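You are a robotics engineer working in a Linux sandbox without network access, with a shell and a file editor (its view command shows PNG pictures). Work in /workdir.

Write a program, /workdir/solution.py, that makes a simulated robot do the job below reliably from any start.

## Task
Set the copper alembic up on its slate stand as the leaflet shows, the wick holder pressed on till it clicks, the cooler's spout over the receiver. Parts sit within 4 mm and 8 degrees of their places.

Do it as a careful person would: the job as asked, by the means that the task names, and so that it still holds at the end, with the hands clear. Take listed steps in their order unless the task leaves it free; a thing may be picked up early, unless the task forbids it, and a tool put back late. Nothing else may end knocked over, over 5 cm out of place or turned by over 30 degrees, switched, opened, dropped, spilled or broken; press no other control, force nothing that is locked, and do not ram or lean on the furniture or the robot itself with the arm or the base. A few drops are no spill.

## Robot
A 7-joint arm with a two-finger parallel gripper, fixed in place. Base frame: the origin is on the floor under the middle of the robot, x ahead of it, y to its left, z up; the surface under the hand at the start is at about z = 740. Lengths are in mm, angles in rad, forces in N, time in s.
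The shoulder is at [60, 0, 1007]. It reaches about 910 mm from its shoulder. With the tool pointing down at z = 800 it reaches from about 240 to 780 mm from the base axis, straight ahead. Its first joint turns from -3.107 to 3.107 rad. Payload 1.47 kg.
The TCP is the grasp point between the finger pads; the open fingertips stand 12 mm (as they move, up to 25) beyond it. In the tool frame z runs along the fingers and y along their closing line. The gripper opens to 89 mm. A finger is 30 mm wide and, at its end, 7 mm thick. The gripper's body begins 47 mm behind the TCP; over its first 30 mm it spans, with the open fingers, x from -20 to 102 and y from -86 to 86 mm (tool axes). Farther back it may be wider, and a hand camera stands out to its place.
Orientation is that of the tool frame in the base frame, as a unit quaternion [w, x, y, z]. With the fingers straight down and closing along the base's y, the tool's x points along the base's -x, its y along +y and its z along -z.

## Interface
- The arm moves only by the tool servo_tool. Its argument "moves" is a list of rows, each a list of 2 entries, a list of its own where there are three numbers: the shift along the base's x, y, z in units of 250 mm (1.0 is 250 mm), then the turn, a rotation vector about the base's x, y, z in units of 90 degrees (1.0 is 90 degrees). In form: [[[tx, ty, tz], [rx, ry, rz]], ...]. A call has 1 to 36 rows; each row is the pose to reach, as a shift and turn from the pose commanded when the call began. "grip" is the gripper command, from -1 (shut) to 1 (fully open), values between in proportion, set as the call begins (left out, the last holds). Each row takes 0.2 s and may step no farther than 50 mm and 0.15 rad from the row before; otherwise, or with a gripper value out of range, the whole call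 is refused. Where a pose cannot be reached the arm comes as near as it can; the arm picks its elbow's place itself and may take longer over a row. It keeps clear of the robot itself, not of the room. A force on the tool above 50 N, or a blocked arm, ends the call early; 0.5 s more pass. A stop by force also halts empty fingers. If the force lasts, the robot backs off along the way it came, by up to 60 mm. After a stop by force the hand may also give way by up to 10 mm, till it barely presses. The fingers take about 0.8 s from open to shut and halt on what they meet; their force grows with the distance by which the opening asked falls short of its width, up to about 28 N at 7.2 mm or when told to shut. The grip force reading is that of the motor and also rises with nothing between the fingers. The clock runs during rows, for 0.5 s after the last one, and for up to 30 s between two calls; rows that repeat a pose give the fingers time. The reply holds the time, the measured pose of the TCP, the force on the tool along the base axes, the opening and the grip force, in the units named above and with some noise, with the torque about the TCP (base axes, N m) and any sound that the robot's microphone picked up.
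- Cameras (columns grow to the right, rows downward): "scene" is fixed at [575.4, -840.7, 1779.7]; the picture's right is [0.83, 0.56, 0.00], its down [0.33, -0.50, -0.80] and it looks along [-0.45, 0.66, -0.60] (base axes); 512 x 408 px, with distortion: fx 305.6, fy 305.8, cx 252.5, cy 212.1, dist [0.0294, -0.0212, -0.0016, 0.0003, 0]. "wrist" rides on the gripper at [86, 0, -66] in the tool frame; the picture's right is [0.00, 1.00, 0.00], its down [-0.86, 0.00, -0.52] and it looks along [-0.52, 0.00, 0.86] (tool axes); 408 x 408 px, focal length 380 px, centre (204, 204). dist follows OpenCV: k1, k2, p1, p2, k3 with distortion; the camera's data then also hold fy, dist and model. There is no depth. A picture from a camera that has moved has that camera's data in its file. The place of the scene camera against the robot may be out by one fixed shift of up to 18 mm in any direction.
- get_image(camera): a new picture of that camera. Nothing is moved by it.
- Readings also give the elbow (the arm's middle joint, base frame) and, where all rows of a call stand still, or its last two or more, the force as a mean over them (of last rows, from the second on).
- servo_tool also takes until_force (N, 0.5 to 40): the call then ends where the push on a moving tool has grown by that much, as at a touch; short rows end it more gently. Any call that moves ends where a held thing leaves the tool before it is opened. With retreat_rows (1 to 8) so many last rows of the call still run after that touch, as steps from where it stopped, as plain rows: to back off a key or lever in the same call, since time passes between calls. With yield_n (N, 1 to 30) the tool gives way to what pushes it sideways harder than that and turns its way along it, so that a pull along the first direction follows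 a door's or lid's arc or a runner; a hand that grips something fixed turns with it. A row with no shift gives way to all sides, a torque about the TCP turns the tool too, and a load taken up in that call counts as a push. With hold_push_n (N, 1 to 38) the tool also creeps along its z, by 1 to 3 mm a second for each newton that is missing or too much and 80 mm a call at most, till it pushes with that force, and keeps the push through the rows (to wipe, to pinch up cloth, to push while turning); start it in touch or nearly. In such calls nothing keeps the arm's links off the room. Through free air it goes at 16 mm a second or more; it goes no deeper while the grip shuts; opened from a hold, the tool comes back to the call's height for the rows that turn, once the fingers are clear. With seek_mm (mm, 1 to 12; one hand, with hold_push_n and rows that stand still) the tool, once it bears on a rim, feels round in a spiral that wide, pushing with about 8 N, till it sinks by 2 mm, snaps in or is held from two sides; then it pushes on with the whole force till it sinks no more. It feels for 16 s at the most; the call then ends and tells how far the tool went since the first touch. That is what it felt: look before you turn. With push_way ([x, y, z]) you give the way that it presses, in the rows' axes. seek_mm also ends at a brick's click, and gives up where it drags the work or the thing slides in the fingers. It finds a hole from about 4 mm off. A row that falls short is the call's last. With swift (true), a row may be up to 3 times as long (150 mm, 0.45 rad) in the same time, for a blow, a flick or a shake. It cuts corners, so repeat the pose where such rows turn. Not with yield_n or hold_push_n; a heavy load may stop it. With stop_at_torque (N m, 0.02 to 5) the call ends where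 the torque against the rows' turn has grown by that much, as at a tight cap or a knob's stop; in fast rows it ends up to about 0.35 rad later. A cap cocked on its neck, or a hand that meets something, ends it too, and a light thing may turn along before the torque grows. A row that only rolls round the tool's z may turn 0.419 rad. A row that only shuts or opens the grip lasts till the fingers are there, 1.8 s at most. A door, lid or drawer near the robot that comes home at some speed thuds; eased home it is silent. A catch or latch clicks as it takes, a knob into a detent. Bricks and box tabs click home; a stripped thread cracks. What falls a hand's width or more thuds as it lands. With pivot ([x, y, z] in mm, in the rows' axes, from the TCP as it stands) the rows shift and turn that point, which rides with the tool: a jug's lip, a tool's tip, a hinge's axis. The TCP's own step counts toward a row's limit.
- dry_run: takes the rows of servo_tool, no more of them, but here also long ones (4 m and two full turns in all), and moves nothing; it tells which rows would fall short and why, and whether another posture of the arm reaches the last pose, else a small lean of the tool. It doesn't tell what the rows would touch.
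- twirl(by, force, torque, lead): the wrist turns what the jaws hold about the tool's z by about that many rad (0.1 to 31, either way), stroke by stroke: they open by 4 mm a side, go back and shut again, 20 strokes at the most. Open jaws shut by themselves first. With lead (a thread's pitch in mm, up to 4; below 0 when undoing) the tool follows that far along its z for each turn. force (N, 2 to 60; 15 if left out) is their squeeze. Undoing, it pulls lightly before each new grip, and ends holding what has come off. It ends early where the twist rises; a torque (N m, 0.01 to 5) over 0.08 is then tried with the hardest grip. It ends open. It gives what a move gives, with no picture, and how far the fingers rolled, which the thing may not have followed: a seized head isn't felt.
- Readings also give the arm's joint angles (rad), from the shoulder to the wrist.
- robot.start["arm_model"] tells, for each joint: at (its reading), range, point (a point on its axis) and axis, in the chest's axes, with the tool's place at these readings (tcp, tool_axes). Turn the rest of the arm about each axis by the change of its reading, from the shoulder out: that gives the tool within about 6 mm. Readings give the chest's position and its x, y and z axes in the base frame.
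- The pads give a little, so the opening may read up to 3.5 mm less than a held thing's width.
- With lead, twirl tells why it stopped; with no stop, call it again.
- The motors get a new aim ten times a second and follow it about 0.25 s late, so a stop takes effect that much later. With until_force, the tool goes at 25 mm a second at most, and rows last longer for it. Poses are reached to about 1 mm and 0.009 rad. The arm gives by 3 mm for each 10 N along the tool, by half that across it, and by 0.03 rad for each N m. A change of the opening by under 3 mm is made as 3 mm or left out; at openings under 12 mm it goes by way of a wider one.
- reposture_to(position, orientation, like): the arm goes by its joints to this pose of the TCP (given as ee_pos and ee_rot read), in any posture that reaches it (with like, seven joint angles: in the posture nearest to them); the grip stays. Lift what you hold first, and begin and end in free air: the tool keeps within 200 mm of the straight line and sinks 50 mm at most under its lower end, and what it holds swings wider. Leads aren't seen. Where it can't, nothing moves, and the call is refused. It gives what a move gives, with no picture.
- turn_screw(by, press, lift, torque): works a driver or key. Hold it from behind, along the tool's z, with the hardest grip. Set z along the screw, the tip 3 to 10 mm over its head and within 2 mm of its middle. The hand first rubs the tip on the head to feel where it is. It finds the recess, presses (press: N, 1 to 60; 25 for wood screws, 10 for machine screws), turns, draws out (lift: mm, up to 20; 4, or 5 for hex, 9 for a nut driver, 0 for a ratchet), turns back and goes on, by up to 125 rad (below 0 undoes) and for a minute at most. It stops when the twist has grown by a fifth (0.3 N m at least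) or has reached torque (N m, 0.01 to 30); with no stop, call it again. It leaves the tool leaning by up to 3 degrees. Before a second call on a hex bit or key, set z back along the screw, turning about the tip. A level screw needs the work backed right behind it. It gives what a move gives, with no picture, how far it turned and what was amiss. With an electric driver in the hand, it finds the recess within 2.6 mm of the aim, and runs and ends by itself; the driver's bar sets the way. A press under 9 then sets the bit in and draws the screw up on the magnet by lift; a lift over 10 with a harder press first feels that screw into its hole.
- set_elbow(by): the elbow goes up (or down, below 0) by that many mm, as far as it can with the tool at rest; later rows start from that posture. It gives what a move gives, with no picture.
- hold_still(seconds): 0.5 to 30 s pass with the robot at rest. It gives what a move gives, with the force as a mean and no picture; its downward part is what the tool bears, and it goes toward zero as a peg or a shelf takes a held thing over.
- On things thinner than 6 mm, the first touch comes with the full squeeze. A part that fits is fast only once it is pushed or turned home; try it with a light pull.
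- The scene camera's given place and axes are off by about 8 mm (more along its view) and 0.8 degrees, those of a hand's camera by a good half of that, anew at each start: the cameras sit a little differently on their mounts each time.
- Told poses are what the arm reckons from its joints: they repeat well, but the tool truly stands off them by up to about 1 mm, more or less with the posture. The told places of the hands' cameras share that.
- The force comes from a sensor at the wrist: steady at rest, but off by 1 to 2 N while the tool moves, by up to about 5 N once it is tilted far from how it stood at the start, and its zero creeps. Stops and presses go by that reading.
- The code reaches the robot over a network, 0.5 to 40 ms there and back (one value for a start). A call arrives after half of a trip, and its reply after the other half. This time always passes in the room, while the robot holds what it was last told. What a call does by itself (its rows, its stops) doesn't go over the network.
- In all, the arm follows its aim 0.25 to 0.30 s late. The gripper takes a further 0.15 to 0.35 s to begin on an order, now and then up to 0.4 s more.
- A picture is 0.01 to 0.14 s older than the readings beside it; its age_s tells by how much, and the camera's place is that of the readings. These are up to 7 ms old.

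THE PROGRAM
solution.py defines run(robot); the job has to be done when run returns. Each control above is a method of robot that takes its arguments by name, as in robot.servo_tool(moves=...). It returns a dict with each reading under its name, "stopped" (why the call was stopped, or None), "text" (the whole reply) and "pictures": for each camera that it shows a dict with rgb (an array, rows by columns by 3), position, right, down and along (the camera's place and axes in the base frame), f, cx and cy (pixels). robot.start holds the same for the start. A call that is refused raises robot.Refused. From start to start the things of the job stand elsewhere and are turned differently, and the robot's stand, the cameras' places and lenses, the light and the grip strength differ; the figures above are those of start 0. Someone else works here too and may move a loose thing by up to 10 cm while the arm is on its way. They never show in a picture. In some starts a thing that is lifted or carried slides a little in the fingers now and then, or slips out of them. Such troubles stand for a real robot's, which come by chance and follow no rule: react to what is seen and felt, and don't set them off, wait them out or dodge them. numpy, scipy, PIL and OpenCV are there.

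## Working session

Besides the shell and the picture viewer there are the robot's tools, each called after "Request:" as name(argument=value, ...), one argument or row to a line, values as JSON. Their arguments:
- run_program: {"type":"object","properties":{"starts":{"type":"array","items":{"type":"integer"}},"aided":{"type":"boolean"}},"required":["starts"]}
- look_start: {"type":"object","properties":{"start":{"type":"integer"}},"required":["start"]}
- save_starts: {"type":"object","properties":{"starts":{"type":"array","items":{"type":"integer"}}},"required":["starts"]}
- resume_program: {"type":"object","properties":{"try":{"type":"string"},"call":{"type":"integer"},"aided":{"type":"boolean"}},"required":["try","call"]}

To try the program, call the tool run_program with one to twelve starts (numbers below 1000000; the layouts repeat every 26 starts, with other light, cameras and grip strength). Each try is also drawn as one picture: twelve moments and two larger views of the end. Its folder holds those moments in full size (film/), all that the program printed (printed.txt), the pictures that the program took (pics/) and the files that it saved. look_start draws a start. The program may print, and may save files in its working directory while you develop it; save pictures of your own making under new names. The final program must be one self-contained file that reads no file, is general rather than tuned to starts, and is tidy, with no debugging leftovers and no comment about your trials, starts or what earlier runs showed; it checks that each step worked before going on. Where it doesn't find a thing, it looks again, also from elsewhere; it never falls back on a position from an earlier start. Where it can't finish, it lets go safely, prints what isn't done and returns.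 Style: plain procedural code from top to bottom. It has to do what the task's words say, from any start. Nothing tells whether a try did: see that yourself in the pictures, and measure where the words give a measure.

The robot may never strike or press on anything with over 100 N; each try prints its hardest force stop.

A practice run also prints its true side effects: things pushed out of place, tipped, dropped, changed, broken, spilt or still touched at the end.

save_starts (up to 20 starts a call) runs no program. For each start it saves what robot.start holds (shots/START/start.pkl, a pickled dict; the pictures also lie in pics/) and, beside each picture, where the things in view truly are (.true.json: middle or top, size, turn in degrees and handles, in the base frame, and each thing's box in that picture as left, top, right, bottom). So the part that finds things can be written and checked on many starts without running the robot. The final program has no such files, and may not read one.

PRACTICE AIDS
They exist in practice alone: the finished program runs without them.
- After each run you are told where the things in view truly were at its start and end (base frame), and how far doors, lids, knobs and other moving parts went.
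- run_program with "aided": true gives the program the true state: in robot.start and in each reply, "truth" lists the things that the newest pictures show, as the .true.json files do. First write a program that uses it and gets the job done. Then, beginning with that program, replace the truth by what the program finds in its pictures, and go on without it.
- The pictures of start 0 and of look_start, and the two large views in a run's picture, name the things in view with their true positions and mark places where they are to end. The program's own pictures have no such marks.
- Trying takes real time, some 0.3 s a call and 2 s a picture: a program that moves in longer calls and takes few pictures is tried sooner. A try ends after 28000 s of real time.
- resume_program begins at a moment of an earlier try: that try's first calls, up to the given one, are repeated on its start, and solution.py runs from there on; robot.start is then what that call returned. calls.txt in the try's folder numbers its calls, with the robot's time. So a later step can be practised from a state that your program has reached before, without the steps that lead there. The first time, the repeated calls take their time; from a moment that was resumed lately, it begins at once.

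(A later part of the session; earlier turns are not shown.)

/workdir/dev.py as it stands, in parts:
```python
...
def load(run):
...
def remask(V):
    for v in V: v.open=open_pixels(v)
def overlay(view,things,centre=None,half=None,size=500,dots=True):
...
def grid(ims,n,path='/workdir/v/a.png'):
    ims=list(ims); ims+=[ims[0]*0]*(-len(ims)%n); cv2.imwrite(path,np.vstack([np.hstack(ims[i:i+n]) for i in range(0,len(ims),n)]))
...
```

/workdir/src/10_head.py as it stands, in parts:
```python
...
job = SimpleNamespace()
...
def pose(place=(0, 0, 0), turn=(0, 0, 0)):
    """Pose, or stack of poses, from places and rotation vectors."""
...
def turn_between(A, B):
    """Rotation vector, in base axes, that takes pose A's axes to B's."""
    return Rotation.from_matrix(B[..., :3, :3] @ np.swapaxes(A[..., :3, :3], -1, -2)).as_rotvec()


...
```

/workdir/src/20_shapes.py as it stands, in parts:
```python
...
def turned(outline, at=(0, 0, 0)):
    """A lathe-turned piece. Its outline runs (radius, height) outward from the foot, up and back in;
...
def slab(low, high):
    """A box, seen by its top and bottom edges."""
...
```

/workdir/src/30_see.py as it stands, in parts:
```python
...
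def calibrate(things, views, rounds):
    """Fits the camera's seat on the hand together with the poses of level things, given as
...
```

View /workdir/v/a.png

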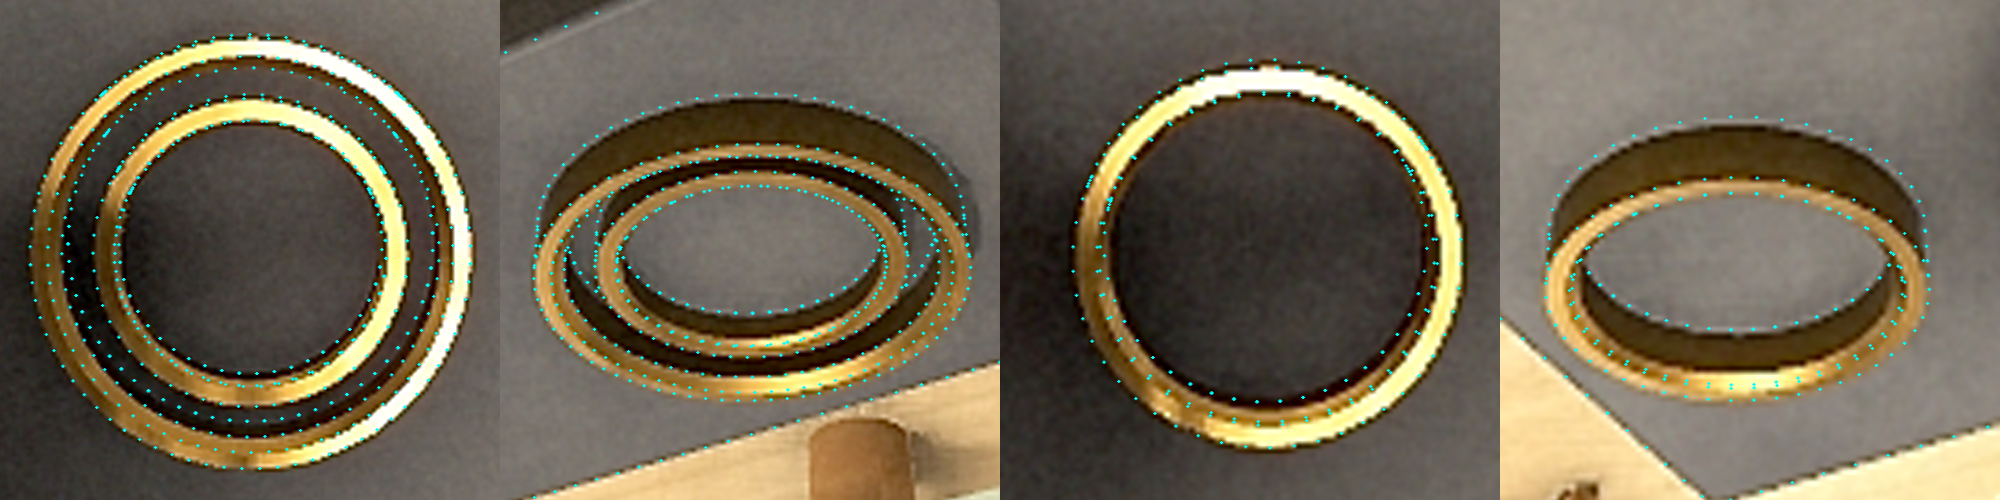

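```bash
cd /workdir && cat > src/25_models.py <<'E'
# ---------------------------------------------------------------- the kit

SLATE = 17.5


def ring(inner, outer, top, chamfer, along):
    return turned(["brass", (inner, SLATE), (outer, SLATE), (outer, top), (inner + chamfer, top),
                   (inner, top - chamfer), (inner, SLATE)], (along, 0, 0))


STAND = SimpleNamespace(middle=np.array([0, 0, 30.0]), pieces=[
    slab((-139.6, -54.6, 1), (139.6, 54.6, SLATE)),
    ring(21, 24.6, 24, 1.2, -85), ring(29.5, 34.1, 27, 2, -85), ring(19.2, 22.6, 26, 1.2, 105),
    turned(["brass", (0, SLATE), (22, SLATE), (22, 23.8), (10.9, 23.8), (10.9, 80.3), (34, 80.3), (34, 99), (31.8, 99),
            (29.7, 97), (29.7, 85.3), (0, 85.3)], (45, 0, 0))])
E
cat > /tmp/a.py <<'E'
exec(open('/workdir/dev.py').read())
ME=pickle.load(open('v/me.pkl','rb'))
for run in ['007_start0']+[f'010_start{s}' for s in (21,18,2)]:
    V,T=load(run); V=[v for v in V if run[:3]=='007' or v.name=='stand' or (v.name in('survey','sweep') and 'stand' in v.truth)]
    f0=V[0].f
    for k in (0.96,0.98,0.99,1,1.01,1.02,1.04):
        for v in V: v.f=f0*k
        job.mount_error=ME[run]@pose([0,0,-(k-1)*300])
        S=pose(np.array(T['stand']['centre'])*[1,1,0]+[0,0,752],[0,0,-np.pi/4])
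        S,=calibrate([(STAND,S)],V,(6,4,-2,-1.5,-1,-1))
        print(run,k,S[:3,3]-T['stand']['centre']+[0,0,49],job.mount_error[:3,3],turn_between(np.eye(4),job.mount_error)*1000,round(fit(STAND,S,V,[0]*6,rounds=())[1],4))
E
time python3 /tmp/a.py
```

```text
007_start0 0.96 [-0.08 -1.23 -0.08] [-5.2  -1.27 12.58] [ 7.95 -2.69 -3.95] 0.4282
007_start0 0.98 [-0.14 -1.27  0.13] [-4.98 -2.65  7.74] [ 1.27 -3.57 -4.15] 0.4457
007_start0 0.99 [-0.2  -1.25  0.26] [-4.93 -2.91  5.6 ] [-0.36 -3.68 -3.91] 0.4504
007_start0 1 [-0.2  -1.27  0.27] [-4.94 -2.98  3.64] [-0.97 -3.64 -3.76] 0.4532
007_start0 1.01 [-0.2  -1.26  0.3 ] [-4.9  -3.11  1.62] [-1.72 -3.78 -3.84] 0.4507
007_start0 1.02 [-0.18 -1.24  0.38] [-4.77 -3.43 -0.53] [-3.37 -4.35 -3.97] 0.4447
007_start0 1.04 [-0.17 -1.23  0.44] [-4.35 -3.85 -4.94] [-5.31 -6.14 -3.96] 0.4326
010_start21 0.96 [ 2.12 -0.54 -0.46] [0.37 5.75 1.96] [ 6.38 -4.08  6.  ] 0.3969
010_start21 0.98 [ 2.12 -0.61 -0.39] [ 0.07  5.83 -4.59] [ 5.99 -3.19  6.41] 0.4039
010_start21 0.99 [ 2.12 -0.6  -0.57] [ 0.4   5.66 -7.54] [ 5.44 -4.1   6.29] 0.4056
010_start21 1 [ 2.13 -0.65 -0.41] [  0.83   5.93 -10.54] [ 6.1  -5.35  6.38] 0.4082
010_start21 1.01 [ 2.14 -0.65 -0.43] [  1.14   5.85 -13.49] [ 5.86 -6.28  6.63] 0.408
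010_start21 1.02 [ 2.26 -0.71 -0.49] [  1.3    5.66 -16.51] [ 5.36 -6.8   6.66] 0.4078
010_start21 1.04 [ 2.38 -0.69 -1.47] [  1.26   4.65 -21.72] [ 3.61 -6.51  6.8 ] 0.4012
010_start18 0.96 [-0.87 -0.43  1.12] [ 2.36  1.01 26.27] [-4.6   5.1   1.37] 0.391
010_start18 0.98 [-0.82 -0.44 -1.1 ] [ 2.39 -0.21 22.41] [-5.11  5.01  1.15] 0.3997
010_start18 0.99 [-0.8  -0.45 -1.12] [ 2.68 -0.26 19.86] [-5.29  3.97  0.92] 0.4012
010_start18 1 [-0.81 -0.44 -1.33] [ 2.79 -0.23 17.48] [-4.87  3.57  0.77] 0.4021
010_start18 1.01 [-0.79 -0.46 -1.84] [ 2.77 -0.74 15.26] [-5.81  3.58  0.62] 0.402
010_start18 1.02 [-0.73 -0.54 -2.  ] [ 2.88 -0.99 12.62] [-6.    3.13 -0.19] 0.4004
010_start18 1.04 [-0.67 -0.6  -1.65] [ 3.25 -0.63  6.88] [-5.01  1.86 -0.46] 0.3919
010_start2 0.96 [ 2.11 -0.98  1.41] [-2.57 -1.6  21.17] [4.76 6.07 0.93] 0.4118
010_start2 0.98 [ 2.14 -1.03  0.3 ] [-2.43 -1.92 15.97] [5.03 5.53 0.58] 0.418
010_start2 0.99 [ 2.14 -1.03 -0.05] [-2.26 -2.12 13.39] [4.8  4.94 0.37] 0.4199
010_start2 1 [ 2.16 -1.03 -0.36] [-2.12 -2.47 10.95] [3.98 4.47 0.19] 0.4216
010_start2 1.01 [ 2.23 -1.1  -0.61] [-2.2  -2.71  8.19] [3.59 4.73 0.19] 0.4213
010_start2 1.02 [ 2.23 -1.13 -0.79] [-2.25 -2.95  5.3 ] [3.12 4.94 0.22] 0.4189
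010_start2 1.04 [ 2.14 -1.07 -0.55] [-2.48 -3.11 -1.07] [ 1.92  5.53 -0.06] 0.4104
real	0m17.711s
user	0m23.220s
sys	0m0.243s
```

```bash
cd /workdir && cat > /tmp/a.py <<'E'
exec(open('/workdir/dev.py').read())
ME=pickle.load(open('v/me.pkl','rb'))
V,T=load('006_start0'); job.mount_error=ME['007_start0']; remask(V)
from collections import Counter
print(Counter(v.name for v in V))
ims=[]
for n in sys.argv[1:]:
    W=[v for v in V if v.name==n][:5]; t=T[n]
    row=[overlay(v,[],t['centre'],np.linalg.norm(t['size'][1:])/2+3,400) for v in W]
    ims+=row+[row[0]*0]*(5-len(row))
grid(ims,5)
E
python3 /tmp/a.py burner holder stove boiler
```

```text
Counter({None: 6, 'stove': 5, 'insert': 5, 'boiler': 5, 'dome': 5, 'receiver': 5, 'holder': 5, 'cooler': 5, 'coil': 5, 'pipe': 5, 'stand': 5, 'burner': 4, 'column': 4})
```

View /workdir/v/a.png

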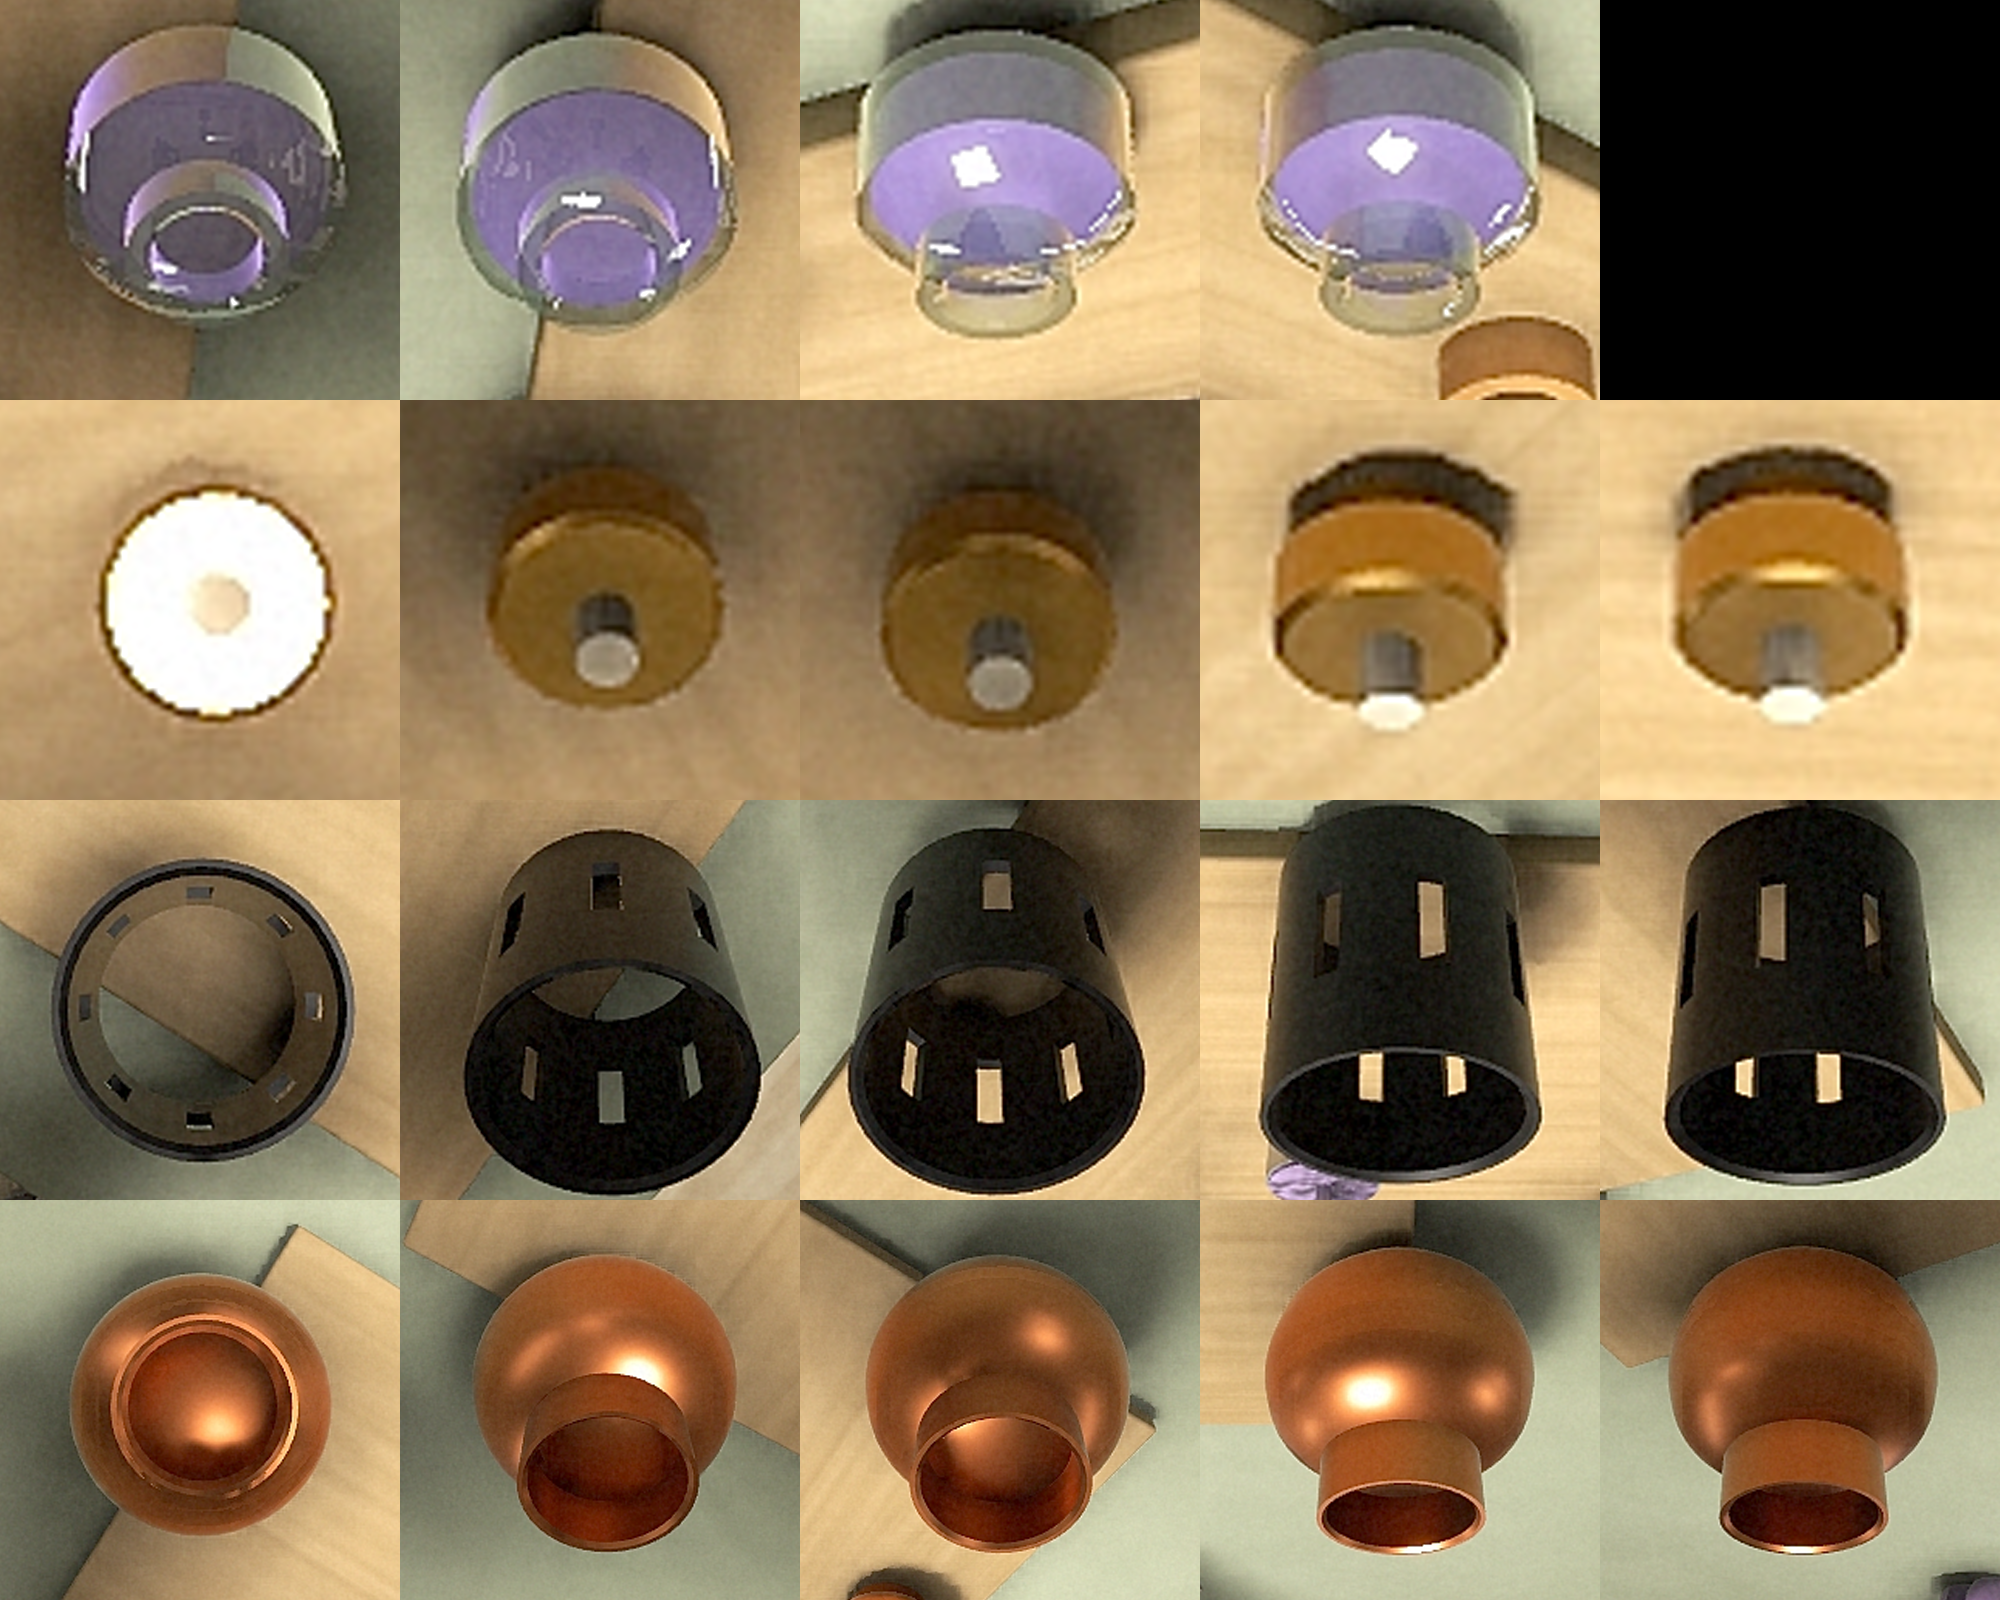

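```bash
cd /workdir && python3 /tmp/a.py column insert dome receiver >/dev/null; cp v/a.png v/b.png; python3 /tmp/a.py cooler coil pipe >/dev/null; cp v/a.png v/c.png
cat > /tmp/b.py <<'E'
exec(open('/workdir/dev.py').read())
ME=pickle.load(open('v/me.pkl','rb'))
ims=[]
for run,n in [('010_start21','holder'),('010_start24','boiler'),('010_start7','dome'),('010_start13','dome'),('010_start18','column'),('010_start7','column'),('010_start2','receiver'),('009_start6','insert'),('010_start24','coil'),('010_start7','coil')]:
    V,T=load(run); job.mount_error=ME.get(run,np.eye(4))
    W=[v for v in V if v.name==n][:3]; t=W[0].truth[n]
    print(run,t)
    row=[overlay(v,[],t['centre'],np.linalg.norm(t['size'][1:])/2+3,330) for v in W]
    ims+=row+[row[0]*0]*(3-len(row))
grid(ims,6)
E
python3 /tmp/b.py
```

```text
010_start21 {'name': 'brass wick holder', 'centre': [642.0, 399.0, 751.0], 'size': [22.0, 22.0, 23.0], 'yaw': -49.0, 'tilt': 90, 'foot_top_z': [738.0, 764.0]}
010_start24 {'name': 'round copper boiler', 'centre': [130.0, 596.0, 780.0], 'size': [86.0, 86.0, 82.0], 'yaw': 110.0, 'tilt': 106, 'foot_top_z': [722.0, 837.0]}
010_start7 {'name': 'copper onion dome', 'centre': [539.0, 484.0, 763.0], 'size': [57.0, 56.0, 66.0], 'yaw': -70.0, 'tilt': 118, 'foot_top_z': [714.0, 812.0]}
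010_start13 {'name': 'copper onion dome', 'centre': [395.0, 765.0, 763.0], 'size': [57.0, 56.0, 66.0], 'yaw': 128.0, 'tilt': 120, 'foot_top_z': [722.0, 804.0]}
010_start18 {'name': 'copper herb column', 'centre': [323.0, 209.0, 763.0], 'size': [50.0, 50.0, 58.0], 'yaw': 141.0, 'tilt': 94, 'foot_top_z': [732.0, 795.0]}
010_start7 {'name': 'copper herb column', 'centre': [475.0, 504.0, 771.0], 'size': [50.0, 50.0, 58.0], 'yaw': 86.0, 'tilt': 59, 'foot_top_z': [726.0, 815.0]}
010_start2 {'name': 'blue banded receiver', 'centre': [720.0, 362.0, 758.0], 'size': [36.0, 36.0, 50.0], 'yaw': -44.0, 'tilt': 91, 'foot_top_z': [734.0, 781.0]}
009_start6 {'name': 'packed herb insert', 'centre': [260.0, 296.0, 759.0], 'size': [38.0, 38.0, 52.0], 'yaw': -44.0, 'tilt': 90, 'foot_top_z': [736.0, 781.0]}
010_start24 {'name': 'copper cooling coil', 'centre': [762.0, 26.0, 764.0], 'size': [50.0, 50.0, 104.0], 'yaw': -44.0, 'tilt': 91, 'foot_top_z': [738.0, 790.0]}
010_start7 {'name': 'copper cooling coil', 'centre': [778.0, -98.0, 764.0], 'size': [50.0, 50.0, 104.0], 'yaw': 134.0, 'tilt': 91, 'foot_top_z': [738.0, 790.0]}
```

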